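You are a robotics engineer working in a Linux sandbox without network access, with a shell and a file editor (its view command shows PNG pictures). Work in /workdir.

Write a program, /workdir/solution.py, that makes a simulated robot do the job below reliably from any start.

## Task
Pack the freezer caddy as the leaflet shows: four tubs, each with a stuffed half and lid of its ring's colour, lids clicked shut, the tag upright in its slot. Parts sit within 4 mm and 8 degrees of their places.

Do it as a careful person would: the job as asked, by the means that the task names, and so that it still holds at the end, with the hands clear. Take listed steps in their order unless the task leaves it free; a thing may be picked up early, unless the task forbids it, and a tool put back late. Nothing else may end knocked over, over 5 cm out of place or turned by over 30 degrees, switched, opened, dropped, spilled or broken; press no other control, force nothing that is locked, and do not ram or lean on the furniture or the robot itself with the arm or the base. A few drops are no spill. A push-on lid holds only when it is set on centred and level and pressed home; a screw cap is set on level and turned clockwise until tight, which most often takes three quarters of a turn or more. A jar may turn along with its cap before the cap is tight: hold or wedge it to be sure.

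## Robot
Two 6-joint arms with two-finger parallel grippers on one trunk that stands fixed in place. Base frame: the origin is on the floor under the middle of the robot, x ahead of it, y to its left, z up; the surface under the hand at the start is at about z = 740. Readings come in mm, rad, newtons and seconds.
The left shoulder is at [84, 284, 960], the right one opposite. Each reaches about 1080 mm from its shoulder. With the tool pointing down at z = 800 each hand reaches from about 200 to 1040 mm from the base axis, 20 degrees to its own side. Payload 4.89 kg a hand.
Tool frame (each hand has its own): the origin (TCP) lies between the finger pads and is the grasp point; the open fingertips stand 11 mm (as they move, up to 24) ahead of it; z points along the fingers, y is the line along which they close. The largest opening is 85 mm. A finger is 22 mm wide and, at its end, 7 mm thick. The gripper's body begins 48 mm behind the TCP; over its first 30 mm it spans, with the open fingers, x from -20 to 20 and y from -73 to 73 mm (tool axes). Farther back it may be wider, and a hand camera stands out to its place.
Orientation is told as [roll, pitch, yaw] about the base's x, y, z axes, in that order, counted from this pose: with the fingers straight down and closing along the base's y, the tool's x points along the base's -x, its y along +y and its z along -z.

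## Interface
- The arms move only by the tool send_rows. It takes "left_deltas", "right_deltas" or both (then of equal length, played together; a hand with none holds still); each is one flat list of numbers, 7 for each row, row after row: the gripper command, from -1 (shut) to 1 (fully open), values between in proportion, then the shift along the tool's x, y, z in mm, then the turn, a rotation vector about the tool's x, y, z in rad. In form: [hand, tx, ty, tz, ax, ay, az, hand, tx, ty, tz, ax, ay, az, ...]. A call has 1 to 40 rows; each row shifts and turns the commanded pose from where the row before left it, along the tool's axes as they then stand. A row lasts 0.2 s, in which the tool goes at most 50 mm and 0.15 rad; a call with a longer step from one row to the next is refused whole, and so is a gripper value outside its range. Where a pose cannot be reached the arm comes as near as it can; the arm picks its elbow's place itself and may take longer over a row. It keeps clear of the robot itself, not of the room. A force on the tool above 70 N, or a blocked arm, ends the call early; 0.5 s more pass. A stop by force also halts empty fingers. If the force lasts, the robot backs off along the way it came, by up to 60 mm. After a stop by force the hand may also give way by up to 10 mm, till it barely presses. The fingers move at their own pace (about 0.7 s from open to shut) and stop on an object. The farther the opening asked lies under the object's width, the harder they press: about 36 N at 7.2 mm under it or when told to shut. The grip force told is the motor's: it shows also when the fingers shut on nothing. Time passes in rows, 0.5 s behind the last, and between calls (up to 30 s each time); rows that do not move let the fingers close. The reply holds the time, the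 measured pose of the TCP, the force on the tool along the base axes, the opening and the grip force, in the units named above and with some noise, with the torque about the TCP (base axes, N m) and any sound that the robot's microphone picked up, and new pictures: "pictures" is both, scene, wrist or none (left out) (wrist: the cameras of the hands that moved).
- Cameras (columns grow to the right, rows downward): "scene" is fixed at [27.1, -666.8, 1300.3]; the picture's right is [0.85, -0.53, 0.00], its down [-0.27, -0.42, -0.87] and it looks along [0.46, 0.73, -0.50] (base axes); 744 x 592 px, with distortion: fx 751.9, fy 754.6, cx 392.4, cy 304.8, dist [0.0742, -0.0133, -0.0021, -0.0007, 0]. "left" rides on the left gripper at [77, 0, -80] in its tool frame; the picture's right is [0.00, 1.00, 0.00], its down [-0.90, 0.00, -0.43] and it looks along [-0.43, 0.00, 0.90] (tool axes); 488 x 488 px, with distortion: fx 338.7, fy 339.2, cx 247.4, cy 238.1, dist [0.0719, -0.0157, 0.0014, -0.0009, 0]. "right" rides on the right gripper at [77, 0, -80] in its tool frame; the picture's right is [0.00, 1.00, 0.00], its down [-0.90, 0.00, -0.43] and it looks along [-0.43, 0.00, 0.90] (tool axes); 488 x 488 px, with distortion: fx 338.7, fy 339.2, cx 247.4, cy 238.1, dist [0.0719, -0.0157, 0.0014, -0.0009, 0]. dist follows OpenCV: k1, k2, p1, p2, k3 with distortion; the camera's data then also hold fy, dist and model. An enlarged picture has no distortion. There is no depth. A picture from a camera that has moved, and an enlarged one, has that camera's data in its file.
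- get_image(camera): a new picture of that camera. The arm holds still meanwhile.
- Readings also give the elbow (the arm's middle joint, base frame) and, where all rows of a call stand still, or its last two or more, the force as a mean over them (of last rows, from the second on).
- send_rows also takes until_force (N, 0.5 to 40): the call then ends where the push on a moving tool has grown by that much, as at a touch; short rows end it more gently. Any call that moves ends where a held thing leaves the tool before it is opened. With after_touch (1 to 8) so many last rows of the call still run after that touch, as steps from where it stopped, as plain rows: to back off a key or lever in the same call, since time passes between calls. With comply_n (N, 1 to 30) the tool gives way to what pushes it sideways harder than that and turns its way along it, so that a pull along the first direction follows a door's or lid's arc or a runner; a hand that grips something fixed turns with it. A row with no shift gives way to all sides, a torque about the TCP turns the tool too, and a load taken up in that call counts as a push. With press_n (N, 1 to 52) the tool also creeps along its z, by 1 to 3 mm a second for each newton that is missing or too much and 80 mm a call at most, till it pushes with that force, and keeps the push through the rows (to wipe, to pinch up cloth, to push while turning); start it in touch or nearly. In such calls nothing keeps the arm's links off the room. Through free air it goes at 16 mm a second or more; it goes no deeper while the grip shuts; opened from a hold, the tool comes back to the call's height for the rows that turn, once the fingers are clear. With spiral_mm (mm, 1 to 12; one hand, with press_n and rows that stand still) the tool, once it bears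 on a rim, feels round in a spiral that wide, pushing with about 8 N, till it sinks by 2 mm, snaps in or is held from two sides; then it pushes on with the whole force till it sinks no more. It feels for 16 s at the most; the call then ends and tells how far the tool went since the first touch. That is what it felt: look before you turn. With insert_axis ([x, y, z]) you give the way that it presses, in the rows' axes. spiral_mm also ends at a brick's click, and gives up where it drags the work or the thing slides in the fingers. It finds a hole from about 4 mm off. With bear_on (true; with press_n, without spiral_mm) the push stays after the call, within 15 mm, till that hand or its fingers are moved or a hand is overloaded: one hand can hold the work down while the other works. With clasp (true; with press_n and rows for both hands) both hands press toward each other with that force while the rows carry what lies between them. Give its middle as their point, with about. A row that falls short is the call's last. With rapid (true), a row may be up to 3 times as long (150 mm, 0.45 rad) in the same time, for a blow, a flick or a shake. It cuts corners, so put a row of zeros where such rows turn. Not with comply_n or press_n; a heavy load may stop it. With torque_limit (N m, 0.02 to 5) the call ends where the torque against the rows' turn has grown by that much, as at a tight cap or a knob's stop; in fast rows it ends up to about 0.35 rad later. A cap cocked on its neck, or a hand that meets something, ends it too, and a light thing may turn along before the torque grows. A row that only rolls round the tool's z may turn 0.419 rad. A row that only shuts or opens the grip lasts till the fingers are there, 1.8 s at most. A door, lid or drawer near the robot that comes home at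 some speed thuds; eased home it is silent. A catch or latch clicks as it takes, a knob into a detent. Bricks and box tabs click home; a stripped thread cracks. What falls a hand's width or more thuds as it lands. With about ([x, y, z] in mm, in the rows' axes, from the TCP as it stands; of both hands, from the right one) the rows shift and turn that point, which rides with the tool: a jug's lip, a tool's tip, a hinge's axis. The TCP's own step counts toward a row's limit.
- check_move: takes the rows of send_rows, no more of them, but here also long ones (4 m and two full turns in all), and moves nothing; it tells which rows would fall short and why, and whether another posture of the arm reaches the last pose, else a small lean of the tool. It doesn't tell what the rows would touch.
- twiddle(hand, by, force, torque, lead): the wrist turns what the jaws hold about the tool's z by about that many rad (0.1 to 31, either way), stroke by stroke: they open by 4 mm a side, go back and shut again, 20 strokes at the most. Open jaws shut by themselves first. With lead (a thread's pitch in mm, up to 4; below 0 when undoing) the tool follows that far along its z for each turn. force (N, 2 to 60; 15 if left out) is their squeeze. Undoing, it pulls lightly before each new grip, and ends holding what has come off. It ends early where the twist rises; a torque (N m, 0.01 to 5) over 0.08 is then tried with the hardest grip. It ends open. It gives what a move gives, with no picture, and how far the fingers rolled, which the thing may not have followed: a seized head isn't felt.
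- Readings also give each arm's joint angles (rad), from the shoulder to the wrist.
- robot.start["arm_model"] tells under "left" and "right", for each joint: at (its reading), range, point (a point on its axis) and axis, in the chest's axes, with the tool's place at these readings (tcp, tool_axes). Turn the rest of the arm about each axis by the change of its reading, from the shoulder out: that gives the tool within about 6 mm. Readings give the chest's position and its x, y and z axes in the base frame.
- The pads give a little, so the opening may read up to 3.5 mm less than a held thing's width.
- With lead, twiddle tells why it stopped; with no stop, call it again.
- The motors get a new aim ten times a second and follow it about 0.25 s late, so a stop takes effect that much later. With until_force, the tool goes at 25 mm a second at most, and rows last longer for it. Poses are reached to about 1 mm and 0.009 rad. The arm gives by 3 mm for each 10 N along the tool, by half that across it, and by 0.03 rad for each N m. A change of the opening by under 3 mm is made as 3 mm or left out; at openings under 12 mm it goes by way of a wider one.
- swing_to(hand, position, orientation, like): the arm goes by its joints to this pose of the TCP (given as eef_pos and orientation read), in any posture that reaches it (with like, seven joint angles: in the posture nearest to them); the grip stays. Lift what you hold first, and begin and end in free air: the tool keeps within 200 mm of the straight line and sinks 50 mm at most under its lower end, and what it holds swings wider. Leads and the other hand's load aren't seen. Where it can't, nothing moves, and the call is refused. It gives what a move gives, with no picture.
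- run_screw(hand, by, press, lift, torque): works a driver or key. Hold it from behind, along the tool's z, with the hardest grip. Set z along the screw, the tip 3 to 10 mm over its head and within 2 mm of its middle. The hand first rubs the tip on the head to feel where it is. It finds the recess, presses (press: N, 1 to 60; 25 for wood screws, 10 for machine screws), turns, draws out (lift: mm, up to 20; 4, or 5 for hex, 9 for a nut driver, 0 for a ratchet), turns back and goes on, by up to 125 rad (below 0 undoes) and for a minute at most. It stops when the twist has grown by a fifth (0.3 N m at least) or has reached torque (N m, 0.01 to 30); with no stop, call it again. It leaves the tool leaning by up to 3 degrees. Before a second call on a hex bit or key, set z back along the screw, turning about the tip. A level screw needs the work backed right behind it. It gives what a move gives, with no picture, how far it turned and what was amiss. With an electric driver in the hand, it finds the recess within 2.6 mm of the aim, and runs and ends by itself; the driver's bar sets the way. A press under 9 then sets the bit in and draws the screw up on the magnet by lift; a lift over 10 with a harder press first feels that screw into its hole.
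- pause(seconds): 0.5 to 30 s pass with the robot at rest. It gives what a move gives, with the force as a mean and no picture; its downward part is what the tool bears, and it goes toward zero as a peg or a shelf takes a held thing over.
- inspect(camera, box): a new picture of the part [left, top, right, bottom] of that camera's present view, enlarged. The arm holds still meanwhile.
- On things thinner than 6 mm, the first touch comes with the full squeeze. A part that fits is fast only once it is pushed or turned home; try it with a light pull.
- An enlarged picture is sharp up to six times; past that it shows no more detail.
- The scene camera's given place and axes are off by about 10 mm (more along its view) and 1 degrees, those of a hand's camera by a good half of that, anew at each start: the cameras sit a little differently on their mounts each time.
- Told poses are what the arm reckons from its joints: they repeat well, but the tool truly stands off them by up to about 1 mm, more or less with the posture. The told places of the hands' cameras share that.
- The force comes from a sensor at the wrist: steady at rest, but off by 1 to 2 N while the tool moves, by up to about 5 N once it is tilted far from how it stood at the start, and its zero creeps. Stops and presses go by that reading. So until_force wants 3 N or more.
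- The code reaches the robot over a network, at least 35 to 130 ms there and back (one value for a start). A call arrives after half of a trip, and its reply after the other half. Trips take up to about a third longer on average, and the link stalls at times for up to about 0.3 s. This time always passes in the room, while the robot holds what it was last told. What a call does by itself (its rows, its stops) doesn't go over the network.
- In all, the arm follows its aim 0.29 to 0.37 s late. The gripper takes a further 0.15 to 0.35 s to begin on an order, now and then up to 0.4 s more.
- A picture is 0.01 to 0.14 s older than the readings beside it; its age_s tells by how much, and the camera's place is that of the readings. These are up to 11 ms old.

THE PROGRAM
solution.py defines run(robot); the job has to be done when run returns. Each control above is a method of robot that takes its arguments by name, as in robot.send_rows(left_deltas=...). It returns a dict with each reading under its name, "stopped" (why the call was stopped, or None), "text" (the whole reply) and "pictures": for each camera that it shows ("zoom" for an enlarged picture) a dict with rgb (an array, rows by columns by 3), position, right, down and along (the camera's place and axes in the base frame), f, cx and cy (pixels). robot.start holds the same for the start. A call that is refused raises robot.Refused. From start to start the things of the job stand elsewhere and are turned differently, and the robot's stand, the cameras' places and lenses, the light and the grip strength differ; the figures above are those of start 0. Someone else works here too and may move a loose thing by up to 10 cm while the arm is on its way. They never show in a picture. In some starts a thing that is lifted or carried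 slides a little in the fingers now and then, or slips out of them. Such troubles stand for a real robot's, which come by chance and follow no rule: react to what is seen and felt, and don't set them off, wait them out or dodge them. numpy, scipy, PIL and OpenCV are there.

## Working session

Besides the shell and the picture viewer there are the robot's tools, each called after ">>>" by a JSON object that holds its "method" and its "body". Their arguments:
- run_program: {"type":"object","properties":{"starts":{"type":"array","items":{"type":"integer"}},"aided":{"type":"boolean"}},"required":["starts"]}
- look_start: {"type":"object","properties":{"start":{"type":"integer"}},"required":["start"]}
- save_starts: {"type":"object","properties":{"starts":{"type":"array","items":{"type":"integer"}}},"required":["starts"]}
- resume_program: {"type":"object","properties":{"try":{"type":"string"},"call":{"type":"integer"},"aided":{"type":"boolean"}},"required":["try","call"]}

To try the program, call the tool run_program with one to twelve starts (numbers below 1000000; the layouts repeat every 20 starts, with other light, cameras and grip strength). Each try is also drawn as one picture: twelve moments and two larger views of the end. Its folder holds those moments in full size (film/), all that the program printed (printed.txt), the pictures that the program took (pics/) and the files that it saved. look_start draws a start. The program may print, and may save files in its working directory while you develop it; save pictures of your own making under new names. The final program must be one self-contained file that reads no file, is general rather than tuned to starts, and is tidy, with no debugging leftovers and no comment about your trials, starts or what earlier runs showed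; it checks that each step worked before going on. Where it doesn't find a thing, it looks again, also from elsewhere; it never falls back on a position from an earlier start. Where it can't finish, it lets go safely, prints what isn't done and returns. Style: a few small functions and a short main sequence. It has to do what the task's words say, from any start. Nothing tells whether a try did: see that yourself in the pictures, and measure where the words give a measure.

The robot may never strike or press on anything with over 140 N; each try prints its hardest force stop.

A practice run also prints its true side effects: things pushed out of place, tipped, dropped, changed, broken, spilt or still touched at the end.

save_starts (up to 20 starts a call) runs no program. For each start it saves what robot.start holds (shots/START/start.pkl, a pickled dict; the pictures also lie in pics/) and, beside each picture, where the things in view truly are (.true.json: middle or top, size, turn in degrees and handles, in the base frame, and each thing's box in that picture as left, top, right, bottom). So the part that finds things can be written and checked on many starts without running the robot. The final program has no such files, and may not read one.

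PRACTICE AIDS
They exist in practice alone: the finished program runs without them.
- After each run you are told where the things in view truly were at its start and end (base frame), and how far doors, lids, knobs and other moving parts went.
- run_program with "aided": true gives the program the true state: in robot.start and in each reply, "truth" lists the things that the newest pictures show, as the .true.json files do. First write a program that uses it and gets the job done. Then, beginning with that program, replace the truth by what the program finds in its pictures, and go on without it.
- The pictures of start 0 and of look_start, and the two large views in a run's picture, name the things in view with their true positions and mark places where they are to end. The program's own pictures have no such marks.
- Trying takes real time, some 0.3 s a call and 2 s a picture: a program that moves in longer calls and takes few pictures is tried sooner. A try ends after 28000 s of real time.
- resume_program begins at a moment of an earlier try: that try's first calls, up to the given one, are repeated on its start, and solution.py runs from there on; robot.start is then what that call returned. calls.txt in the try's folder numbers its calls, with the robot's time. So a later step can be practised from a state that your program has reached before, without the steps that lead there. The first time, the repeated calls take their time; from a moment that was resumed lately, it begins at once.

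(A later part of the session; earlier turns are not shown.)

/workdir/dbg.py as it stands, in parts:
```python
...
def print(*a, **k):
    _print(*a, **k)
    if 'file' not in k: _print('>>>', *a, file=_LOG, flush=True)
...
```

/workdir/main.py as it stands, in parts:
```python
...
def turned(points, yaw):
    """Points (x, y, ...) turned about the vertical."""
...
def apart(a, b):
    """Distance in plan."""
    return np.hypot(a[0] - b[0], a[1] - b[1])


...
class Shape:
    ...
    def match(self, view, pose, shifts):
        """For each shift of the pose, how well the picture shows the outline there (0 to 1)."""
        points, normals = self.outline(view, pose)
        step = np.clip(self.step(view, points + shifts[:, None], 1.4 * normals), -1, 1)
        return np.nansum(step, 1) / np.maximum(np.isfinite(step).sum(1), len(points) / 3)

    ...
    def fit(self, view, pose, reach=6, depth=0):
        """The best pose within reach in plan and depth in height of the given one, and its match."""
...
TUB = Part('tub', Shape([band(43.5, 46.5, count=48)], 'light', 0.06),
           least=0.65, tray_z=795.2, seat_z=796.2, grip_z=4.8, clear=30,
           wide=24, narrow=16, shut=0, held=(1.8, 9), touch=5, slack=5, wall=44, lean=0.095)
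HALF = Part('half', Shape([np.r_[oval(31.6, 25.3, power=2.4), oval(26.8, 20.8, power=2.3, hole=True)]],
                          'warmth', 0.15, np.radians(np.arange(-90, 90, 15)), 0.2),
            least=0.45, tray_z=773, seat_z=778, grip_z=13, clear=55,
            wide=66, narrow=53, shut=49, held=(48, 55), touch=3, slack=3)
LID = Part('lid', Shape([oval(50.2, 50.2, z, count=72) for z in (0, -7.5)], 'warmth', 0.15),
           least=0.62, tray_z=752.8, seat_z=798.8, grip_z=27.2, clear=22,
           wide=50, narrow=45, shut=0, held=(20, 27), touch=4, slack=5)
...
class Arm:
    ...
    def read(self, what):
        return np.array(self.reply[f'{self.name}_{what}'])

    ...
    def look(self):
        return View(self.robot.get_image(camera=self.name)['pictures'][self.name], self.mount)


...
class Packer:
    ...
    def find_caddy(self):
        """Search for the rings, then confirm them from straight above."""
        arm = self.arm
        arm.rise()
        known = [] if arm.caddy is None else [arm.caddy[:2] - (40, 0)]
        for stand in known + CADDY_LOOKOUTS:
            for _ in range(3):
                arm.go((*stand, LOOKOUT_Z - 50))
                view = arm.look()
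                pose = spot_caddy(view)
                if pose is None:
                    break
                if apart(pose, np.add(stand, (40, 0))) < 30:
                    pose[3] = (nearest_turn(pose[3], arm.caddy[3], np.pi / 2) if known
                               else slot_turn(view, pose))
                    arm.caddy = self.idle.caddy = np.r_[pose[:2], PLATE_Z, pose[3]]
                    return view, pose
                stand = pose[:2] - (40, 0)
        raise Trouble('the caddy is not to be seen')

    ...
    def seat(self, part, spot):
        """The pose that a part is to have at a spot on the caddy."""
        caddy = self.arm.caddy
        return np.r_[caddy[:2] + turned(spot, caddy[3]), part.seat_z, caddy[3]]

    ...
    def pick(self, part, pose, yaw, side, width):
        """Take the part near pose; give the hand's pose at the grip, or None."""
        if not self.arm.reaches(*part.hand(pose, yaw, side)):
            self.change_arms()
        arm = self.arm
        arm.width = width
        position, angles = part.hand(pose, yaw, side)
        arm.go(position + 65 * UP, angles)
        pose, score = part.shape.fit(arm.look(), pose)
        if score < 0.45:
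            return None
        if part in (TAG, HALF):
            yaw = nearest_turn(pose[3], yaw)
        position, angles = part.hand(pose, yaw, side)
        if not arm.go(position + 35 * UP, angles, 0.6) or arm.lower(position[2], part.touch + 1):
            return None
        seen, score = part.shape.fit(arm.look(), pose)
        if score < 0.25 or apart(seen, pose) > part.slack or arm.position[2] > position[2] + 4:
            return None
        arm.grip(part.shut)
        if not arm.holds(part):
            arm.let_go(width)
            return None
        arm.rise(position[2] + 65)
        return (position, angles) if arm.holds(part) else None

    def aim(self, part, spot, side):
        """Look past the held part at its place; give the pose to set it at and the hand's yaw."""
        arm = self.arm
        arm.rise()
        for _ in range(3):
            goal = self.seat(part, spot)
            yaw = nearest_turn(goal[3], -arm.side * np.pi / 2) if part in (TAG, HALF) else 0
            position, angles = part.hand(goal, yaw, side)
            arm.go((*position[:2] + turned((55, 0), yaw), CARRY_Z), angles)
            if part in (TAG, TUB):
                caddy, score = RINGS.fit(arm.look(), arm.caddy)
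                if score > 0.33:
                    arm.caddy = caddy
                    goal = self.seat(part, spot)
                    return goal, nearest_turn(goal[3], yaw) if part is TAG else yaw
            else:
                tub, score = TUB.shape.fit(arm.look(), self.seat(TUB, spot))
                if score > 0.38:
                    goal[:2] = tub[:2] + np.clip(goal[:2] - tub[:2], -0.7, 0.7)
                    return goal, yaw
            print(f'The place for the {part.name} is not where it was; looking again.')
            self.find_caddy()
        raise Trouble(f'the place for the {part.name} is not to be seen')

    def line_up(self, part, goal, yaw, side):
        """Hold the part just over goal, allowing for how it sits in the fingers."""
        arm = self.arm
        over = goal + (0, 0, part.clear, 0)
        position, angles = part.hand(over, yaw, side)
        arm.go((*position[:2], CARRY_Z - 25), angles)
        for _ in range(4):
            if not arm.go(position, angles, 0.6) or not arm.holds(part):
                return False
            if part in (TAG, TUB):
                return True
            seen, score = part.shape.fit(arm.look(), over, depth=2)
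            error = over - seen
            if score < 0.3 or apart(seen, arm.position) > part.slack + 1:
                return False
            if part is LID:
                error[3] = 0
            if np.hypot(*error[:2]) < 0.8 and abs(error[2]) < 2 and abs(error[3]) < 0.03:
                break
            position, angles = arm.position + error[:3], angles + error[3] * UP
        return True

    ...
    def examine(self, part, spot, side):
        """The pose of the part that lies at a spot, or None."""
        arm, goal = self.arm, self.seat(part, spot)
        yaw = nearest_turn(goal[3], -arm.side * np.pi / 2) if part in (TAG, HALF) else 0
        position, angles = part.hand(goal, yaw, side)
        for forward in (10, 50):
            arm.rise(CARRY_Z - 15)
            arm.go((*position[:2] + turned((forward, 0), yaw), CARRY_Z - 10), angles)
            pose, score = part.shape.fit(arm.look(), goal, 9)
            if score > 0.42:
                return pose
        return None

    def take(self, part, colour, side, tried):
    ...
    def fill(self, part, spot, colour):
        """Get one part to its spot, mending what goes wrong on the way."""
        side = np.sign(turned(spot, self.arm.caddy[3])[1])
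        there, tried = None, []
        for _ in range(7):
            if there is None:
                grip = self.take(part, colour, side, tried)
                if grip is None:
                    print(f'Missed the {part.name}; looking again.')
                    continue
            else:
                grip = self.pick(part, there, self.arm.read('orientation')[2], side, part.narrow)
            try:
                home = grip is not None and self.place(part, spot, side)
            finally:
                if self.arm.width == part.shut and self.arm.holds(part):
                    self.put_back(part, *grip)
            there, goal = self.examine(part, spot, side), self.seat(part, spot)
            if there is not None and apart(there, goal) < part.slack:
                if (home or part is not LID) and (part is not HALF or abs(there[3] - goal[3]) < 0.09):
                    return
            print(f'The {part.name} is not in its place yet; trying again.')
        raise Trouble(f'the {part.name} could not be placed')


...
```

```bash
cd /workdir && cat > halves.py <<'E'
import sys,re,ast
import numpy as np
from main import turned
rows=[]
for d in sys.argv[2:]:
    L=open(d+'/log.txt').read().split('\n')
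    name=sys.argv[1]
    for i,l in enumerate(L):
        if re.match(rf'\s+FIT \d+ examine<fill {name} ',l):
            m=re.match(r'\s+FIT (\d+) (\S+) (\S+) (\[.*?\]) (\S+) d (\[.*?\]) (\S+) q (\S+)',l); p=np.array(ast.literal_eval(m[4])); dd=np.array(ast.literal_eval(m[6])); goal=p-dd
            j=max(k for k in range(i) if 'lower<set_in' in L[k]); 
            if j<i-14: continue
            pos=lambda l:(np.array(ast.literal_eval(re.findall(r'\[.*?\]',l)[0])),np.array(ast.literal_eval(re.findall(r'\[.*?\]',l)[1])))
            low,a1=pos(L[j]); k=j-1
            seen=goal.copy()
            if 'FIT' in L[k]:
                m2=re.match(r'\s+FIT (\d+) (\S+) (\S+) (\[.*?\]) (\S+) d (\[.*?\]) (\S+) q (\S+)',L[k]); seen=np.array(ast.literal_eval(m2[4])); k-=1
            hov,a0=pos(L[k]); g=next(x for x in L[j:] if 'grip<let_go' in x); rel,a2=pos(g)
            ta=[x for x in L[:j] if 'FIT' in x and 'aim<' in x][-1]; m3=re.match(r'\s+FIT (\d+) (\S+) (\S+) (\[.*?\]) (\S+) d (\[.*?\]) (\S+) q (\S+)',ta); tub=np.array(ast.literal_eval(m3[6]))
            H=lambda v:np.round(turned(v[:2],-a0[2]),1)
            pred=seen+rel-hov
            print(d[-9:],L[j][0],'tub',H(tub),'seen',H(seen-goal),'drift',H(rel-hov),'pred',H(pred-goal),'exam',H(dd),'res',H(p-pred),'tilt',a2[:2],'z',low[2],round(pred[2],1))
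            rows.append(np.r_[H(tub),H(seen-goal),H(rel-hov),H(dd),H(p-pred)])
rows=np.array(rows); print(rows.mean(0).round(2)); print(rows.std(0).round(2))
E
python3 halves.py half runs/011_start0 runs/012_start*; python3 halves.py lid runs/011_start0 runs/012_start* | tail -8;python3 halves.py tub runs/011_start0 runs/012_start* | tail -8; grep -n "set_in" runs/012_start1/log.txt | grep lower | cut -c1-140
```

```text
11_start0 l tub [ 0.4 -1.6] seen [-0.3 -0.4] drift [0.5 0.4] pred [ 0.2 -0. ] exam [0.9 0.2] res [0.7 0.2] tilt [ 0.005 -0.003] z 791.0 779.2
11_start0 l tub [1.2 0.4] seen [ 0.4 -0.4] drift [-0.   0.6] pred [0.4 0.2] exam [1.9 0.4] res [1.5 0.2] tilt [ 0.    -0.005] z 793.5 778.2
11_start0 r tub [-0.8 -0.1] seen [-0.6 -0.4] drift [ 0.5 -0.1] pred [-0.1 -0.5] exam [ 0.3 -0.9] res [ 0.5 -0.4] tilt [-0.001  0.002] z 789.9 778.0
11_start0 r tub [-1.  -0.1] seen [-0.4  0.3] drift [0.1 0.2] pred [-0.3  0.5] exam [0.9 0.5] res [ 1.2 -0. ] tilt [ 0.009 -0.002] z 790.6 778.6
12_start1 l tub [-0.3 -1.9] seen [ 0.5 -1.2] drift [-1.  -0.2] pred [-0.5 -1.4] exam [ 0.5 -1.2] res [1.  0.2] tilt [0.    0.007] z 790.3 777.6
12_start1 l tub [ 0.2 -0.9] seen [0.3 0.4] drift [-0.4 -0.4] pred [-0.1  0. ] exam [ 1.1 -0.5] res [ 1.2 -0.5] tilt [-0.005 -0.001] z 790.1 779.2
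12_start1 r tub [0.  1.1] seen [-0.5  0.2] drift [ 0.1 -0.1] pred [-0.4  0. ] exam [-0.2 -0.2] res [ 0.2 -0.2] tilt [ 0.002 -0.002] z 790.2 777.7
12_start1 r tub [-1.   1.6] seen [-0.2  0.5] drift [-0.7 -0.6] pred [-0.9 -0.1] exam [-1.  -0.4] res [-0.1 -0.4] tilt [ 0.004 -0.002] z 793.4 778.5
2_start13 l tub [ 0.8 -1.3] seen [-0.2 -1.3] drift [0.3 0.7] pred [ 0.1 -0.6] exam [ 1.3 -1.2] res [ 1.2 -0.6] tilt [-0.004  0.002] z 791.1 778.7
2_start13 l tub [ 1.3 -1.3] seen [ 0.7 -0.1] drift [ 0.8 -0. ] pred [ 1.5 -0.2] exam [ 2.7 -0.9] res [ 1.2 -0.7] tilt [ 0.002 -0.001] z 791.5 779.4
2_start13 r tub [0.8 0.1] seen [ 0.2 -0.4] drift [ 0.3 -0.3] pred [ 0.5 -0.7] exam [ 0.1 -0.6] res [-0.4  0.1] tilt [0.002 0.009] z 790.3 777.7
2_start13 r tub [-0.3  0.4] seen [-0.3  0.1] drift [-0.2  0.1] pred [-0.5  0.2] exam [-1.   0.3] res [-0.5  0.1] tilt [-0.002  0.005] z 790.1 777.4
2_start18 r tub [0.9 0.3] seen [ 0.5 -0.3] drift [ 0.3 -0.4] pred [ 0.8 -0.7] exam [ 0.3 -0.7] res [-0.5 -0. ] tilt [-0.005 -0.002] z 791.4 777.5
2_start18 r tub [1.3 1.3] seen [0.4 1. ] drift [-0.2 -0.3] pred [0.2 0.7] exam [-0.   0.2] res [-0.2 -0.5] tilt [0.005 0.004] z 790.9 777.7
2_start18 l tub [-0.6  0.4] seen [ 0.4 -0.2] drift [0.4 0.6] pred [0.8 0.4] exam [ 1.7 -0.5] res [ 0.9 -0.9] tilt [0.004 0.002] z 791.1 778.4
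2_start18 r tub [1.5 0.5] seen [ 1.4 -0.1] drift [ 0.  -0.2] pred [ 1.4 -0.3] exam [ 0.9 -0.8] res [-0.5 -0.4] tilt [0. 0.] z 790.3 778.2
12_start4 r tub [0.6 1.4] seen [0.  0.8] drift [-0.2 -0.2] pred [-0.2  0.6] exam [-0.3  0.6] res [-0.1  0. ] tilt [0. 0.] z 791.0 778.0
12_start4 r tub [ 0.6 -1. ] seen [-0.4 -0.1] drift [-0.  -0.1] pred [-0.4 -0.2] exam [-0.5  0.6] res [-0.   0.8] tilt [-0.004  0.004] z 790.5 777.6
12_start4 l tub [ 0.2 -0.6] seen [-0.2 -0.3] drift [1.4 0.5] pred [1.1 0.2] exam [ 2.2 -0.2] res [ 1.1 -0.4] tilt [0.    0.002] z 790.6 778.6
12_start4 l tub [ 0.7 -0.6] seen [-0.3 -0.7] drift [0.3 0.2] pred [ 0.  -0.5] exam [ 0.8 -0.7] res [ 0.8 -0.2] tilt [-0.005  0.   ] z 790.6 778.6
[ 0.32 -0.1   0.07 -0.13  0.12  0.02  0.63 -0.3   0.46 -0.18]
[0.76 1.   0.49 0.56 0.51 0.37 0.99 0.58 0.68 0.39]
2_start18 r tub [-0.1  1.3] seen [-0.6  0.8] drift [-0.1  0.3] pred [-0.7  1.1] exam [0.1 1.4] res [0.8 0.3] tilt [ 0.002 -0.003] z 826.6 798.5
2_start18 r tub [0.9 1.3] seen [0.7 0.7] drift [0.4 0. ] pred [1.1 0.7] exam [1.3 0.7] res [0.2 0. ] tilt [ 0.    -0.002] z 827.3 799.3
12_start4 r tub [-0.8  0.7] seen [-0.7 -0.4] drift [0.2 0.4] pred [-0.5  0. ] exam [-0.3  0. ] res [ 0.2 -0. ] tilt [ 0.    -0.004] z 827.2 798.7
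12_start4 r tub [0.3 0.7] seen [-0.2 -0.1] drift [-0.1  0.2] pred [-0.3  0.1] exam [-0.  -0.1] res [ 0.3 -0.2] tilt [ 0.    -0.002] z 827.0 798.9
12_start4 r tub [-0.1 -0. ] seen [0.6 0.1] drift [-0.1 -0. ] pred [0.5 0.1] exam [ 0.8 -0.1] res [ 0.3 -0.2] tilt [0.002 0.002] z 827.7 799.0
12_start4 r tub [-0.4 -0.5] seen [-0.3 -0.5] drift [0.6 0.6] pred [0.3 0.1] exam [0.  0.1] res [-0.3  0. ] tilt [ 0.    -0.002] z 827.9 797.9
[-0.2   0.02 -0.16  0.19  0.16  0.18  0.3   0.36  0.3  -0.  ]
[0.66 0.96 0.4  0.43 0.29 0.31 0.57 0.6  0.38 0.3 ]
2_start18 l tub [0.2 0.1] seen [0. 0.] drift [ 0.8 -0.2] pred [ 0.8 -0.2] exam [0.4 1. ] res [-0.4  1.2] tilt [-0.094 -0.004] z 801.1 766.7
2_start18 l tub [-0.1  0.2] seen [0. 0.] drift [ 0.3 -0.2] pred [ 0.3 -0.2] exam [0.1 1.3] res [-0.2  1.5] tilt [ 0.092 -0.005] z 801.6 767.2
12_start4 l tub [0.  0.1] seen [0. 0.] drift [-0.6  0.3] pred [-0.6  0.3] exam [-1.   0.7] res [-0.4  0.4] tilt [-0.096  0.   ] z 800.0 764.9
12_start4 l tub [0.2 0.1] seen [0. 0.] drift [0.2 0. ] pred [0.2 0. ] exam [1.1 0.6] res [0.9 0.6] tilt [0.101 0.   ] z 801.7 766.7
12_start4 l tub [ 0. -0.] seen [0. 0.] drift [ 1.  -0.3] pred [ 1.  -0.3] exam [-0.4  0.1] res [-1.4  0.4] tilt [-0.096  0.   ] z 803.5 768.4
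12_start4 l tub [-0.  0.] seen [0. 0.] drift [-0.2 -0.9] pred [-0.2 -0.9] exam [-0.7 -0.4] res [-0.5  0.5] tilt [ 0.097 -0.005] z 801.1 766.4
[ 0.01  0.01  0.    0.    0.3  -0.16 -0.35 -0.14 -0.64  0.02]
[0.22 0.19 0.   0.   0.37 0.33 0.68 0.7  0.69 0.71]
41:r 78.5 lower<set_in [492.6, -30.1, 804.8] [0.003, 0.0, 1.652] e [0.0, 0.0, 8.1] F [0.1, 0.0, 2.0] op 2.8 23.8 ['stopped in row 7 (right h
77:l 115.4 lower<set_in [664.4, 82.9, 800.6] [-0.096, 0.002, 0.0] e [0.4, 0.0, 6.9] F [0.0, 0.7, 1.1] op 4.4 25.7 ['stopped in row 9 (left h
108:l 145.7 lower<set_in [673.2, -115.4, 801.4] [0.096, 0.002, 0.002] e [0.2, -0.2, 8.5] F [0.4, -0.3, 1.4] op 4.8 26.1 ['stopped in row 9 (
137:l 176.1 lower<set_in [557.0, 73.7, 801.1] [-0.101, -0.002, -0.002] e [0.7, 0.2, 8.2] F [0.5, 0.5, 1.8] op 4.4 25.8 ['stopped in row 9 (l
167:l 209.7 lower<set_in [565.2, -124.5, 801.7] [0.094, 0.002, 0.0] e [-0.2, 0.0, 9.3] F [0.3, 0.1, 1.6] op 4.8 25.9 ['stopped in row 8 (lef
196:l 248.1 lower<set_in [663.9, 38.9, 790.3] [0.0, 0.007, -1.466] e [-0.3, 1.0, 7.7] F [0.0, 0.3, -0.3] op 50.8 2.9 ['stopped in row 13 (le
226:l 286.8 lower<set_in [673.6, -71.9, 790.1] [-0.007, -0.002, -1.491] e [-0.4, 0.4, 8.2] F [0.1, 0.5, -0.4] op 50.8 3.0 ['stopped in row 1
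255:r 325.8 lower<set_in [557.7, 32.1, 790.2] [0.002, -0.002, 1.675] e [0.1, 0.1, 7.6] F [-0.2, -0.2, -0.1] op 50.8 3.2 ['stopped in row 14 
283:r 363.0 lower<set_in [567.4, -80.1, 793.4] [0.004, -0.002, 1.731] e [0.8, -0.6, 8.7] F [-0.2, 0.2, -0.1] op 50.8 2.4 ['stopped in row 14
314:r 400.5 lower<set_in [665.6, 39.4, 826.9] [0.005, -0.005, -0.002] e [0.0, -0.5, 8.6] F [0.1, -0.2, 2.4] op 24.0 29.0 ['stopped in row 7 
348:r 440.1 lower<set_in [676.3, -70.0, 831.7] [0.003, -0.007, 0.002] e [0.1, -0.1, 13.8] F [0.2, -0.4, 0.0] op 24.0 28.7 ['stopped in row 6
349:r 441.3 lower<set_in [676.3, -69.9, 828.4] [0.003, -0.007, 0.002] e [0.0, 0.1, 10.5] F [-0.3, -0.7, 1.1] op 24.0 28.4 ['stopped in row 3
378:r 477.6 lower<set_in [559.6, 31.2, 827.1] [0.003, 0.002, -0.004] e [0.4, 0.4, 9.3] F [0.1, 0.1, 1.4] op 24.0 29.1 ['stopped in row 7 (ri
407:r 513.2 lower<set_in [567.6, -79.1, 827.6] [0.002, 0.006, 0.003] e [-0.3, 0.0, 10.0] F [-0.1, -0.5, 2.1] op 23.6 29.3 ['stopped in row 7
```

```bash
cd /workdir && python3 - <<'E'
s=open('main.py').read()
def rep(a,b,n=1):
    global s
    assert s.count(a)==n,(a,s.count(a))
    s=s.replace(a,b)
rep('''                    goal[:2] = tub[:2] + np.clip(goal[:2] - tub[:2], -0.7, 0.7)
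                    return goal, yaw
''','''                    return np.r_[tub[:2], goal[2:]], yaw
''')
rep("if score < 0.25 or apart(seen, pose) > part.slack or","if score < 0.2 or apart(seen, pose) > part.slack or")
rep('''            seen, score = part.shape.fit(arm.look(), over, depth=2)
            error = over - seen
            if score < 0.3 or apart(seen, arm.position) > part.slack + 1:
                return False
''','''            seen, score = part.shape.fit(arm.look(), over, 8, depth=2)
            error = over - seen
            if score < 0.3 or apart(seen, arm.position) > 8:
                return False
''')
rep('''        """The pose of the part that lies at a spot, or None."""''','''        """The pose of the part that lies at a spot, or None, and whether it sits as it should."""''')
rep('''            pose, score = part.shape.fit(arm.look(), goal, 9)
            if score > 0.42:
                return pose
        return None
''','''            view = arm.look()
            pose, score = part.shape.fit(view, goal, 9)
            if score > 0.42 and part is HALF:
                tub = TUB.shape.fit(view, self.seat(TUB, spot), 3)[0]
                return pose, apart(pose, tub) < part.slack and abs(pose[3] - goal[3]) < 0.09
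            if score > 0.42:
                return pose, apart(pose, goal) < part.slack
        return None, False
''')
rep('''            there, goal = self.examine(part, spot, side), self.seat(part, spot)
            if there is not None and apart(there, goal) < part.slack:
                if (home or part is not LID) and (part is not HALF or abs(there[3] - goal[3]) < 0.09):
                    return
''','''            there, sits = self.examine(part, spot, side)
            if sits and (home or part is not LID):
                return
''')
rep("held=(48, 55), touch=3, slack=3)","held=(48, 55), touch=3, slack=2.5)")
open('main.py','w').write(s)
E
cat main.py dbg.py > solution.py
```

```text
(no output)
```

>>> {"method": "run_program", "body": {"starts": [22,25,26,27,28,29,30,31,32,35,36,37]}}

```text
start 22: the program ran to its end; ended at 555 s after 412 calls; force stops 0; side effects: none; picture: runs/013_start22/film.png
truly, at the start (base frame, mm): freezer caddy middle [486.0, 124.0, 753.0], turned -91.0 degrees; freezer tub middle [556.0, 533.0, 770.0], turned -83.0 degrees; red stuffed half middle [332.0, 520.0, 763.0], turned 15.0 degrees; freezer tub middle [572.0, 410.0, 770.0], turned -83.0 degrees; orange stuffed half middle [380.0, -114.0, 763.0], turned -5.0 degrees; freezer tub middle [437.0, 517.0, 770.0], turned -83.0 degrees; orange stuffed half middle [352.0, 365.0, 763.0], turned -2.0 degrees; freezer tub middle [453.0, 394.0, 770.0], turned -83.0 degrees; red stuffed half middle [382.0, -263.0, 763.0], turned 6.0 degrees; freezer tag middle [385.0, -188.0, 772.0], turned 1.0 degrees; red tub lid middle [604.0, -123.0, 759.0], turned -89.0 degrees; orange tub lid middle [484.0, -125.0, 759.0], turned -89.0 degrees; orange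 tub lid middle [486.0, -249.0, 759.0], turned -89.0 degrees; red tub lid middle [606.0, -247.0, 759.0], turned -89.0 degrees; grey lid tray middle [497.0, -187.0, 749.0], turned -89.0 degrees; blue tub tray middle [457.0, 457.0, 746.0], turned -83.0 degrees
truly, at the end (base frame, mm): freezer caddy middle [486.0, 124.0, 753.0], turned -91.0 degrees; freezer tub middle [446.0, 180.0, 771.0], turned -83.0 degrees; red stuffed half middle [553.0, 178.0, 768.0], turned -90.0 degrees; freezer tub middle [445.0, 70.0, 771.0], turned -86.0 degrees; freezer tub middle [554.0, 178.0, 771.0], turned -83.0 degrees; freezer tub middle [554.0, 68.0, 771.0], turned -85.0 degrees; freezer tag middle [375.0, 125.0, 776.0], turned 90.0 degrees; red tub lid middle [445.0, 70.0, 805.0], turned -89.0 degrees; orange tub lid middle [554.0, 68.0, 805.0], turned -90.0 degrees; orange tub lid middle [446.0, 180.0, 805.0], turned -89.0 degrees; red tub lid middle [554.0, 178.0, 805.0], turned -89.0 degrees; blue tub tray middle [457.0, 457.0, 746.0], turned -83.0 degrees; grey lid tray middle [497.0, -187.0, 749.0], turned -89.0 degrees
The tag did not go home; trying again.
Missed the tub; looking again.
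The caddy is packed.

start 25: the program ran to its end; ended at 524 s after 383 calls; force stops 0; side effects: none; picture: runs/013_start25/film.png
truly, at the start (base frame, mm): freezer caddy middle [541.0, 68.0, 753.0], turned -88.0 degrees; freezer tub middle [652.0, 467.0, 770.0], turned -79.0 degrees; red stuffed half middle [429.0, 441.0, 763.0], turned 19.0 degrees; freezer tub middle [690.0, 319.0, 770.0], turned -124.0 degrees; orange stuffed half middle [458.0, -181.0, 763.0], turned 1.0 degrees; freezer tub middle [534.0, 445.0, 770.0], turned -79.0 degrees; orange stuffed half middle [458.0, 288.0, 763.0], turned 2.0 degrees; freezer tub middle [557.0, 323.0, 770.0], turned -79.0 degrees; red stuffed half middle [453.0, -340.0, 764.0], turned -17.0 degrees; freezer tag middle [470.0, -254.0, 772.0], turned 7.0 degrees; red tub lid middle [681.0, -166.0, 759.0], turned -83.0 degrees; orange tub lid middle [562.0, -180.0, 759.0], turned -83.0 degrees; orange tub lid middle [577.0, -303.0, 759.0], turned -83.0 degrees; red tub lid middle [696.0, -289.0, 759.0], turned -83.0 degrees; grey lid tray middle [581.0, -240.0, 749.0], turned -83.0 degrees; blue tub tray middle [558.0, 386.0, 746.0], turned -79.0 degrees
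truly, at the end (base frame, mm): freezer caddy middle [541.0, 68.0, 753.0], turned -88.0 degrees; freezer tub middle [499.0, 121.0, 771.0], turned -79.0 degrees; red stuffed half middle [607.0, 124.0, 768.0], turned -89.0 degrees; freezer tub middle [505.0, 11.0, 771.0], turned -124.0 degrees; freezer tub middle [607.0, 125.0, 771.0], turned -79.0 degrees; freezer tub middle [611.0, 14.0, 771.0], turned -80.0 degrees; freezer tag middle [431.0, 63.0, 776.0], turned 92.0 degrees; red tub lid middle [505.0, 11.0, 805.0], turned -83.0 degrees; orange tub lid middle [499.0, 121.0, 805.0], turned -83.0 degrees; orange tub lid middle [611.0, 14.0, 805.0], turned -83.0 degrees; red tub lid middle [607.0, 125.0, 805.0], turned -83.0 degrees; grey lid tray middle [581.0, -240.0, 749.0], turned -83.0 degrees; blue tub tray middle [558.0, 386.0, 746.0], turned -79.0 degrees
The caddy is packed.

start 26: the program ran to its end; ended at 539 s after 401 calls; force stops 0; side effects: none; picture: runs/013_start26/film.png
truly, at the start (base frame, mm): freezer caddy middle [611.0, 135.0, 753.0], turned -77.0 degrees; freezer tub middle [739.0, 530.0, 770.0], turned -90.0 degrees; red stuffed half middle [515.0, 548.0, 763.0], turned 8.0 degrees; freezer tub middle [738.0, 406.0, 770.0], turned -90.0 degrees; orange stuffed half middle [508.0, -123.0, 763.0], turned -1.0 degrees; freezer tub middle [619.0, 531.0, 770.0], turned -90.0 degrees; orange stuffed half middle [514.0, 392.0, 763.0], turned -9.0 degrees; freezer tub middle [618.0, 407.0, 770.0], turned -90.0 degrees; red stuffed half middle [522.0, -271.0, 763.0], turned 10.0 degrees; freezer tag middle [519.0, -197.0, 772.0], turned 5.0 degrees; red tub lid middle [732.0, -114.0, 759.0], turned -85.0 degrees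; orange tub lid middle [613.0, -126.0, 759.0], turned -85.0 degrees; orange tub lid middle [625.0, -249.0, 759.0], turned -85.0 degrees; red tub lid middle [744.0, -238.0, 759.0], turned -85.0 degrees; blue tub tray middle [630.0, 469.0, 746.0], turned -90.0 degrees; grey lid tray middle [631.0, -186.0, 749.0], turned -85.0 degrees
truly, at the end (base frame, mm): freezer caddy middle [612.0, 135.0, 753.0], turned -77.0 degrees; freezer tub middle [561.0, 180.0, 771.0], turned -90.0 degrees; red stuffed half middle [664.0, 204.0, 768.0], turned -76.0 degrees; freezer tub middle [585.0, 72.0, 771.0], turned -90.0 degrees; freezer tub middle [689.0, 96.0, 771.0], turned -90.0 degrees; freezer tub middle [664.0, 204.0, 771.0], turned -62.0 degrees; red tub lid middle [585.0, 72.0, 805.0], turned -85.0 degrees; orange tub lid middle [561.0, 180.0, 805.0], turned -84.0 degrees; orange tub lid middle [689.0, 96.0, 805.0], turned -84.0 degrees; red tub lid middle [664.0, 204.0, 805.0], turned -84.0 degrees; grey lid tray middle [631.0, -186.0, 749.0], turned -85.0 degrees; blue tub tray middle [630.0, 469.0, 746.0], turned -90.0 degrees
The caddy is packed.

start 27: the program ran to its end; ended at 526 s after 383 calls; force stops 0; side effects: none; picture: runs/013_start27/film.png
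truly, at the start (base frame, mm): freezer caddy middle [516.0, 223.0, 753.0], turned -93.0 degrees; freezer tub middle [642.0, 562.0, 770.0], turned -93.0 degrees; red stuffed half middle [419.0, 590.0, 763.0], turned 5.0 degrees; freezer tub middle [635.0, 438.0, 770.0], turned -93.0 degrees; orange stuffed half middle [429.0, -60.0, 763.0], turned -5.0 degrees; freezer tub middle [522.0, 568.0, 770.0], turned -93.0 degrees; orange stuffed half middle [411.0, 434.0, 763.0], turned -12.0 degrees; freezer tub middle [516.0, 445.0, 770.0], turned -93.0 degrees; red stuffed half middle [406.0, -229.0, 763.0], turned 88.0 degrees; freezer tag middle [434.0, -134.0, 772.0], turned 1.0 degrees; red tub lid middle [654.0, -69.0, 759.0], turned -89.0 degrees; orange tub lid middle [534.0, -71.0, 759.0], turned -89.0 degrees; orange tub lid middle [535.0, -195.0, 759.0], turned -89.0 degrees; red tub lid middle [655.0, -193.0, 759.0], turned -89.0 degrees; grey lid tray middle [546.0, -133.0, 749.0], turned -89.0 degrees; blue tub tray middle [531.0, 506.0, 746.0], turned -93.0 degrees
truly, at the end (base frame, mm): freezer caddy middle [516.0, 223.0, 753.0], turned -93.0 degrees; freezer tub middle [473.0, 170.0, 771.0], turned -94.0 degrees; red stuffed half middle [588.0, 273.0, 768.0], turned -94.0 degrees; freezer tub middle [478.0, 278.0, 771.0], turned -64.0 degrees; freezer tub middle [582.0, 164.0, 771.0], turned -97.0 degrees; freezer tub middle [587.0, 273.0, 771.0], turned -64.0 degrees; freezer tag middle [406.0, 230.0, 776.0], turned 87.0 degrees; red tub lid middle [473.0, 170.0, 805.0], turned -89.0 degrees; orange tub lid middle [478.0, 278.0, 805.0], turned -89.0 degrees; orange tub lid middle [582.0, 164.0, 805.0], turned -89.0 degrees; red tub lid middle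 [587.0, 273.0, 805.0], turned -90.0 degrees; grey lid tray middle [546.0, -133.0, 749.0], turned -89.0 degrees
The caddy is packed.

start 28: the program ran to its end; ended at 504 s after 400 calls; force stops 0; side effects: none; picture: runs/013_start28/film.png
truly, at the start (base frame, mm): freezer caddy middle [591.0, 162.0, 753.0], turned -84.0 degrees; freezer tub middle [644.0, 553.0, 770.0], turned -79.0 degrees; red stuffed half middle [421.0, 525.0, 763.0], turned 19.0 degrees; freezer tub middle [681.0, 407.0, 770.0], turned -106.0 degrees; orange stuffed half middle [461.0, -127.0, 763.0], turned -1.0 degrees; freezer tub middle [527.0, 530.0, 770.0], turned -79.0 degrees; orange stuffed half middle [452.0, 372.0, 763.0], turned 2.0 degrees; freezer tub middle [551.0, 408.0, 770.0], turned -79.0 degrees; red stuffed half middle [474.0, -275.0, 763.0], turned 10.0 degrees; freezer tag middle [471.0, -200.0, 772.0], turned 5.0 degrees; red tub lid middle [685.0, -119.0, 759.0], turned -85.0 degrees; orange tub lid middle [565.0, -130.0, 759.0], turned -85.0 degrees; orange tub lid middle [577.0, -253.0, 759.0], turned -85.0 degrees; red tub lid middle [696.0, -243.0, 759.0], turned -85.0 degrees; grey lid tray middle [583.0, -190.0, 749.0], turned -85.0 degrees; blue tub tray middle [550.0, 471.0, 746.0], turned -79.0 degrees
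truly, at the end (base frame, mm): freezer caddy middle [591.0, 162.0, 753.0], turned -84.0 degrees; freezer tub middle [548.0, 213.0, 771.0], turned -79.0 degrees; red stuffed half middle [653.0, 222.0, 768.0], turned -84.0 degrees; freezer tub middle [558.0, 102.0, 771.0], turned -106.0 degrees; freezer tub middle [654.0, 223.0, 771.0], turned -79.0 degrees; freezer tub middle [664.0, 114.0, 771.0], turned -79.0 degrees; freezer tag middle [481.0, 151.0, 776.0], turned 96.0 degrees; red tub lid middle [558.0, 102.0, 805.0], turned -85.0 degrees; orange tub lid middle [664.0, 114.0, 805.0], turned -85.0 degrees; orange tub lid middle [548.0, 213.0, 805.0], turned -80.0 degrees; red tub lid middle [654.0, 223.0, 805.0], turned -85.0 degrees; grey lid tray middle [583.0, -190.0, 749.0], turned -85.0 degrees
The caddy is packed.

start 29: the program ran to its end; ended at 506 s after 388 calls; force stops 0; side effects: none; picture: runs/013_start29/film.png
truly, at the start (base frame, mm): freezer caddy middle [561.0, 12.0, 753.0], turned -90.0 degrees; freezer tub middle [689.0, 421.0, 770.0], turned 63.0 degrees; red stuffed half middle [455.0, 432.0, 763.0], turned 6.0 degrees; freezer tub middle [675.0, 286.0, 770.0], turned -92.0 degrees; orange stuffed half middle [454.0, -238.0, 763.0], turned 2.0 degrees; freezer tub middle [558.0, 414.0, 770.0], turned -92.0 degrees; orange stuffed half middle [450.0, 276.0, 763.0], turned -11.0 degrees; freezer tub middle [555.0, 290.0, 770.0], turned -92.0 degrees; red stuffed half middle [475.0, -385.0, 763.0], turned 13.0 degrees; freezer tag middle [468.0, -311.0, 772.0], turned 8.0 degrees; red tub lid middle [677.0, -218.0, 759.0], turned -82.0 degrees; orange tub lid middle [558.0, -235.0, 759.0], turned -82.0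 degrees; orange tub lid middle [576.0, -358.0, 759.0], turned -82.0 degrees; red tub lid middle [695.0, -340.0, 759.0], turned -82.0 degrees; grey lid tray middle [579.0, -295.0, 749.0], turned -82.0 degrees; blue tub tray middle [569.0, 351.0, 746.0], turned -92.0 degrees
truly, at the end (base frame, mm): freezer caddy middle [561.0, 12.0, 753.0], turned -90.0 degrees; freezer tub middle [520.0, -44.0, 771.0], turned 63.0 degrees; red stuffed half middle [629.0, 67.0, 768.0], turned -91.0 degrees; freezer tub middle [523.0, 67.0, 771.0], turned -90.0 degrees; freezer tub middle [630.0, -45.0, 771.0], turned -93.0 degrees; freezer tub middle [629.0, 67.0, 771.0], turned -88.0 degrees; freezer tag middle [450.0, 12.0, 776.0], turned 90.0 degrees; red tub lid middle [520.0, -44.0, 805.0], turned -82.0 degrees; orange tub lid middle [523.0, 67.0, 805.0], turned -82.0 degrees; orange tub lid middle [630.0, -45.0, 805.0], turned -82.0 degrees; red tub lid middle [629.0, 67.0, 805.0], turned -82.0 degrees; blue tub tray middle [569.0, 351.0, 746.0], turned -92.0 degrees; grey lid tray middle [579.0, -295.0, 749.0], turned -82.0 degrees
Missed the tub; looking again.
The caddy is packed.

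start 30: the program ran to its end; ended at 492 s after 389 calls; force stops 0; side effects: none; picture: runs/013_start30/film.png
truly, at the start (base frame, mm): freezer caddy middle [435.0, 47.0, 753.0], turned -94.0 degrees; freezer tub middle [563.0, 441.0, 770.0], turned -83.0 degrees; red stuffed half middle [338.0, 431.0, 763.0], turned 15.0 degrees; freezer tub middle [577.0, 318.0, 770.0], turned -83.0 degrees; orange stuffed half middle [375.0, -202.0, 763.0], turned -2.0 degrees; freezer tub middle [443.0, 427.0, 770.0], turned -83.0 degrees; orange stuffed half middle [356.0, 276.0, 763.0], turned -2.0 degrees; freezer tub middle [458.0, 304.0, 770.0], turned -83.0 degrees; red stuffed half middle [385.0, -350.0, 763.0], turned 9.0 degrees; freezer tag middle [384.0, -276.0, 772.0], turned 4.0 degrees; red tub lid middle [600.0, -201.0, 759.0], turned -86.0 degrees; orange tub lid middle [480.0, -208.0, 759.0], turned -86.0 degrees; orange tub lid middle [488.0, -332.0, 759.0], turned -86.0 degrees; red tub lid middle [608.0, -324.0, 759.0], turned -86.0 degrees; grey lid tray middle [496.0, -269.0, 749.0], turned -86.0 degrees; blue tub tray middle [463.0, 367.0, 746.0], turned -83.0 degrees
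truly, at the end (base frame, mm): freezer caddy middle [435.0, 47.0, 753.0], turned -94.0 degrees; freezer tub middle [400.0, 104.0, 771.0], turned -81.0 degrees; red stuffed half middle [509.0, 94.0, 768.0], turned -96.0 degrees; freezer tub middle [393.0, -5.0, 771.0], turned -85.0 degrees; freezer tub middle [508.0, 95.0, 771.0], turned -82.0 degrees; freezer tub middle [499.0, -15.0, 771.0], turned -86.0 degrees; freezer tag middle [325.0, 55.0, 776.0], turned 86.0 degrees; red tub lid middle [393.0, -5.0, 805.0], turned -86.0 degrees; orange tub lid middle [400.0, 104.0, 805.0], turned -86.0 degrees; orange tub lid middle [499.0, -15.0, 805.0], turned -86.0 degrees; red tub lid middle [508.0, 95.0, 805.0], turned -86.0 degrees; blue tub tray middle [463.0, 367.0, 746.0], turned -83.0 degrees; grey lid tray middle [496.0, -269.0, 749.0], turned -86.0 degrees
The caddy is packed.

start 31: the program ran to its end; ended at 531 s after 389 calls; force stops 0; side effects: none; picture: runs/013_start31/film.png
truly, at the start (base frame, mm): freezer caddy middle [540.0, 34.0, 753.0], turned -83.0 degrees; freezer tub middle [659.0, 390.0, 770.0], turned -87.0 degrees; red stuffed half middle [434.0, 394.0, 763.0], turned 11.0 degrees; freezer tub middle [665.0, 266.0, 770.0], turned -87.0 degrees; orange stuffed half middle [468.0, -203.0, 763.0], turned 0.0 degrees; freezer tub middle [539.0, 383.0, 770.0], turned -87.0 degrees; orange stuffed half middle [443.0, 238.0, 763.0], turned -6.0 degrees; freezer tub middle [545.0, 260.0, 770.0], turned -87.0 degrees; red stuffed half middle [483.0, -351.0, 763.0], turned 11.0 degrees; freezer tag middle [479.0, -277.0, 772.0], turned 6.0 degrees; red tub lid middle [692.0, -193.0, 759.0], turned -84.0 degrees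; orange tub lid middle [572.0, -205.0, 759.0], turned -84.0 degrees; orange tub lid middle [585.0, -328.0, 759.0], turned -84.0 degrees; red tub lid middle [704.0, -316.0, 759.0], turned -84.0 degrees; grey lid tray middle [591.0, -265.0, 749.0], turned -84.0 degrees; blue tub tray middle [554.0, 322.0, 746.0], turned -87.0 degrees
truly, at the end (base frame, mm): freezer caddy middle [540.0, 34.0, 753.0], turned -83.0 degrees; freezer tub middle [495.0, 84.0, 771.0], turned -87.0 degrees; red stuffed half middle [601.0, 95.0, 768.0], turned -83.0 degrees; freezer tub middle [507.0, -26.0, 771.0], turned -88.0 degrees; freezer tub middle [601.0, 96.0, 771.0], turned -87.0 degrees; freezer tub middle [616.0, -13.0, 771.0], turned -89.0 degrees; freezer tag middle [431.0, 21.0, 776.0], turned 97.0 degrees; red tub lid middle [507.0, -26.0, 805.0], turned -85.0 degrees; orange tub lid middle [616.0, -13.0, 805.0], turned -84.0 degrees; orange tub lid middle [495.0, 84.0, 805.0], turned -84.0 degrees; red tub lid middle [601.0, 96.0, 805.0], turned -84.0 degrees; grey lid tray middle [591.0, -265.0, 749.0], turned -84.0 degrees
The caddy is packed.

start 32: the program ran to its end; ended at 520 s after 391 calls; force stops 0; side effects: none; picture: runs/013_start32/film.png
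truly, at the start (base frame, mm): freezer caddy middle [585.0, 137.0, 753.0], turned 94.0 degrees; freezer tub middle [647.0, 535.0, 770.0], turned -78.0 degrees; red stuffed half middle [424.0, 505.0, 763.0], turned 20.0 degrees; freezer tub middle [672.0, 414.0, 770.0], turned -78.0 degrees; orange stuffed half middle [476.0, -103.0, 763.0], turned -2.0 degrees; freezer tub middle [529.0, 510.0, 770.0], turned -78.0 degrees; orange stuffed half middle [456.0, 352.0, 763.0], turned 3.0 degrees; freezer tub middle [555.0, 389.0, 770.0], turned -78.0 degrees; red stuffed half middle [485.0, -250.0, 763.0], turned 9.0 degrees; freezer tag middle [484.0, -176.0, 772.0], turned 4.0 degrees; red tub lid middle [700.0, -101.0, 759.0], turned -86.0 degrees; orange tub lid middle [580.0, -108.0, 759.0], turned -86.0 degrees; orange tub lid middle [588.0, -232.0, 759.0], turned -86.0 degrees; red tub lid middle [708.0, -224.0, 759.0], turned -86.0 degrees; grey lid tray middle [596.0, -169.0, 749.0], turned -86.0 degrees; blue tub tray middle [554.0, 452.0, 746.0], turned -78.0 degrees
truly, at the end (base frame, mm): freezer caddy middle [586.0, 137.0, 753.0], turned 94.0 degrees; freezer tub middle [629.0, 84.0, 771.0], turned -65.0 degrees; freezer tub middle [622.0, 195.0, 771.0], turned -77.0 degrees; freezer tub middle [522.0, 77.0, 771.0], turned -64.0 degrees; orange stuffed half middle [514.0, 187.0, 768.0], turned -86.0 degrees; freezer tub middle [514.0, 189.0, 771.0], turned -78.0 degrees; freezer tag middle [696.0, 145.0, 776.0], turned 94.0 degrees; red tub lid middle [622.0, 195.0, 805.0], turned -87.0 degrees; orange tub lid middle [514.0, 189.0, 805.0], turned -86.0 degrees; orange tub lid middle [629.0, 84.0, 805.0], turned -86.0 degrees; red tub lid middle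 [522.0, 77.0, 805.0], turned -86.0 degrees; grey lid tray middle [596.0, -169.0, 749.0], turned -86.0 degrees; blue tub tray middle [554.0, 452.0, 746.0], turned -78.0 degrees
The caddy is packed.

start 35: the program ran to its end; ended at 537 s after 408 calls; force stops 0; side effects: none; picture: runs/013_start35/film.png
truly, at the start (base frame, mm): freezer caddy middle [544.0, 32.0, 753.0], turned -88.0 degrees; freezer tub middle [605.0, 413.0, 770.0], turned -80.0 degrees; red stuffed half middle [382.0, 391.0, 763.0], turned 18.0 degrees; freezer tub middle [626.0, 291.0, 770.0], turned -80.0 degrees; orange stuffed half middle [422.0, -186.0, 763.0], turned -5.0 degrees; freezer tub middle [487.0, 392.0, 770.0], turned -80.0 degrees; orange stuffed half middle [408.0, 237.0, 763.0], turned 1.0 degrees; freezer tub middle [508.0, 270.0, 770.0], turned -80.0 degrees; red stuffed half middle [417.0, -362.0, 763.0], turned -21.0 degrees; freezer tag middle [427.0, -260.0, 772.0], turned 1.0 degrees; red tub lid middle [646.0, -194.0, 759.0], turned -89.0 degrees; orange tub lid middle [526.0, -196.0, 759.0], turned -89.0 degrees; orange tub lid middle [529.0, -320.0, 759.0], turned -89.0 degrees; red tub lid middle [649.0, -318.0, 759.0], turned -89.0 degrees; grey lid tray middle [539.0, -258.0, 749.0], turned -89.0 degrees; blue tub tray middle [509.0, 333.0, 746.0], turned -80.0 degrees
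truly, at the end (base frame, mm): freezer caddy middle [545.0, 32.0, 753.0], turned -88.0 degrees; freezer tub middle [503.0, 87.0, 771.0], turned -79.0 degrees; red stuffed half middle [613.0, 91.0, 768.0], turned -87.0 degrees; freezer tub middle [508.0, -24.0, 771.0], turned -81.0 degrees; freezer tub middle [612.0, 91.0, 771.0], turned -78.0 degrees; orange stuffed half middle [614.0, -19.0, 768.0], turned -89.0 degrees; freezer tub middle [615.0, -20.0, 771.0], turned -82.0 degrees; freezer tag middle [434.0, 29.0, 776.0], turned 92.0 degrees; red tub lid middle [612.0, 91.0, 805.0], turned -84.0 degrees; orange tub lid middle [615.0, -20.0, 805.0], turned -89.0 degrees; orange tub lid middle [503.0, 87.0, 805.0], turned -88.0 degrees; red tub lid middle [508.0, -24.0, 805.0], turned -89.0 degrees
Missed the half; looking again.
Missed the half; looking again.
The caddy is packed.

start 36: the program ran to its end; ended at 515 s after 381 calls; force stops 0; side effects: none; picture: runs/013_start36/film.png
truly, at the start (base frame, mm): freezer caddy middle [480.0, 18.0, 753.0], turned -92.0 degrees; freezer tub middle [567.0, 382.0, 770.0], turned -87.0 degrees; red stuffed half middle [342.0, 385.0, 763.0], turned 11.0 degrees; freezer tub middle [574.0, 259.0, 770.0], turned -87.0 degrees; orange stuffed half middle [354.0, -222.0, 763.0], turned 1.0 degrees; freezer tub middle [447.0, 375.0, 770.0], turned -87.0 degrees; orange stuffed half middle [351.0, 229.0, 763.0], turned -6.0 degrees; freezer tub middle [454.0, 251.0, 770.0], turned -87.0 degrees; red stuffed half middle [344.0, -367.0, 763.0], turned -99.0 degrees; freezer tag middle [366.0, -295.0, 772.0], turned 7.0 degrees; red tub lid middle [578.0, -208.0, 759.0], turned -83.0 degrees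; orange tub lid middle [459.0, -222.0, 759.0], turned -83.0 degrees; orange tub lid middle [473.0, -345.0, 759.0], turned -83.0 degrees; red tub lid middle [592.0, -331.0, 759.0], turned -83.0 degrees; grey lid tray middle [478.0, -282.0, 749.0], turned -83.0 degrees; blue tub tray middle [462.0, 314.0, 746.0], turned -87.0 degrees
truly, at the end (base frame, mm): freezer caddy middle [480.0, 18.0, 753.0], turned -91.0 degrees; freezer tub middle [439.0, -35.0, 771.0], turned -88.0 degrees; red stuffed half middle [548.0, 72.0, 768.0], turned -91.0 degrees; freezer tub middle [443.0, 76.0, 771.0], turned -57.0 degrees; orange stuffed half middle [442.0, 77.0, 768.0], turned 88.0 degrees; freezer tub middle [549.0, 73.0, 771.0], turned -86.0 degrees; orange stuffed half middle [548.0, -39.0, 768.0], turned -89.0 degrees; freezer tub middle [548.0, -39.0, 771.0], turned -87.0 degrees; red stuffed half middle [439.0, -34.0, 768.0], turned -91.0 degrees; freezer tag middle [369.0, 22.0, 776.0], turned 89.0 degrees; red tub lid middle [439.0, -35.0, 805.0], turned -84.0 degrees; orange tub lid middle [548.0, -39.0, 805.0], turned -83.0 degrees; orange tub lid middle [443.0, 76.0, 805.0], turned -84.0 degrees; red tub lid middle [549.0, 73.0, 805.0], turned -83.0 degrees
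The caddy is packed.

start 37: the program ran to its end; ended at 618 s after 479 calls; force stops 0; side effects: none; picture: runs/013_start37/film.png
truly, at the start (base frame, mm): freezer caddy middle [504.0, 90.0, 753.0], turned -86.0 degrees; freezer tub middle [596.0, 459.0, 770.0], turned -84.0 degrees; red stuffed half middle [371.0, 453.0, 763.0], turned 14.0 degrees; freezer tub middle [616.0, 347.0, 770.0], turned -3.0 degrees; orange stuffed half middle [426.0, -159.0, 763.0], turned -3.0 degrees; freezer tub middle [477.0, 447.0, 770.0], turned -84.0 degrees; orange stuffed half middle [387.0, 298.0, 763.0], turned -3.0 degrees; freezer tub middle [489.0, 324.0, 770.0], turned -84.0 degrees; red stuffed half middle [433.0, -307.0, 763.0], turned 8.0 degrees; freezer tag middle [433.0, -233.0, 772.0], turned 3.0 degrees; red tub lid middle [650.0, -161.0, 759.0], turned -87.0 degrees; orange tub lid middle [530.0, -167.0, 759.0], turned -87.0 degrees; orange tub lid middle [536.0, -291.0, 759.0], turned -87.0 degrees; red tub lid middle [656.0, -285.0, 759.0], turned -87.0 degrees; freezer leaflet middle [814.0, 152.0, 873.0], turned -97.0 degrees; blue tub tray middle [495.0, 387.0, 746.0], turned -84.0 degrees
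truly, at the end (base frame, mm): freezer caddy middle [504.0, 90.0, 753.0], turned -86.0 degrees; freezer tub middle [469.0, 32.0, 771.0], turned -85.0 degrees; red stuffed half middle [568.0, 149.0, 768.0], turned -87.0 degrees; freezer tub middle [459.0, 143.0, 771.0], turned 25.0 degrees; freezer tub middle [568.0, 149.0, 771.0], turned -84.0 degrees; freezer tub middle [576.0, 38.0, 771.0], turned -84.0 degrees; freezer tag middle [394.0, 82.0, 776.0], turned 94.0 degrees; red tub lid middle [568.0, 149.0, 805.0], turned -83.0 degrees; orange tub lid middle [459.0, 143.0, 805.0], turned -87.0 degrees; orange tub lid middle [576.0, 38.0, 805.0], turned -84.0 degrees; red tub lid middle [469.0, 32.0, 805.0], turned -87.0 degrees; grey lid tray middle [545.0, -228.0, 749.0], turned -87.0 degrees
The tag did not go home; trying again.
The tag did not go home; trying again.
The tag did not go home; trying again.
The tag did not go home; trying again.
The tag did not go home; trying again.
The tag did not go home; trying again.
The tag did not go home; trying again.
The tag is not in its place yet; trying again.
The caddy is packed.
```

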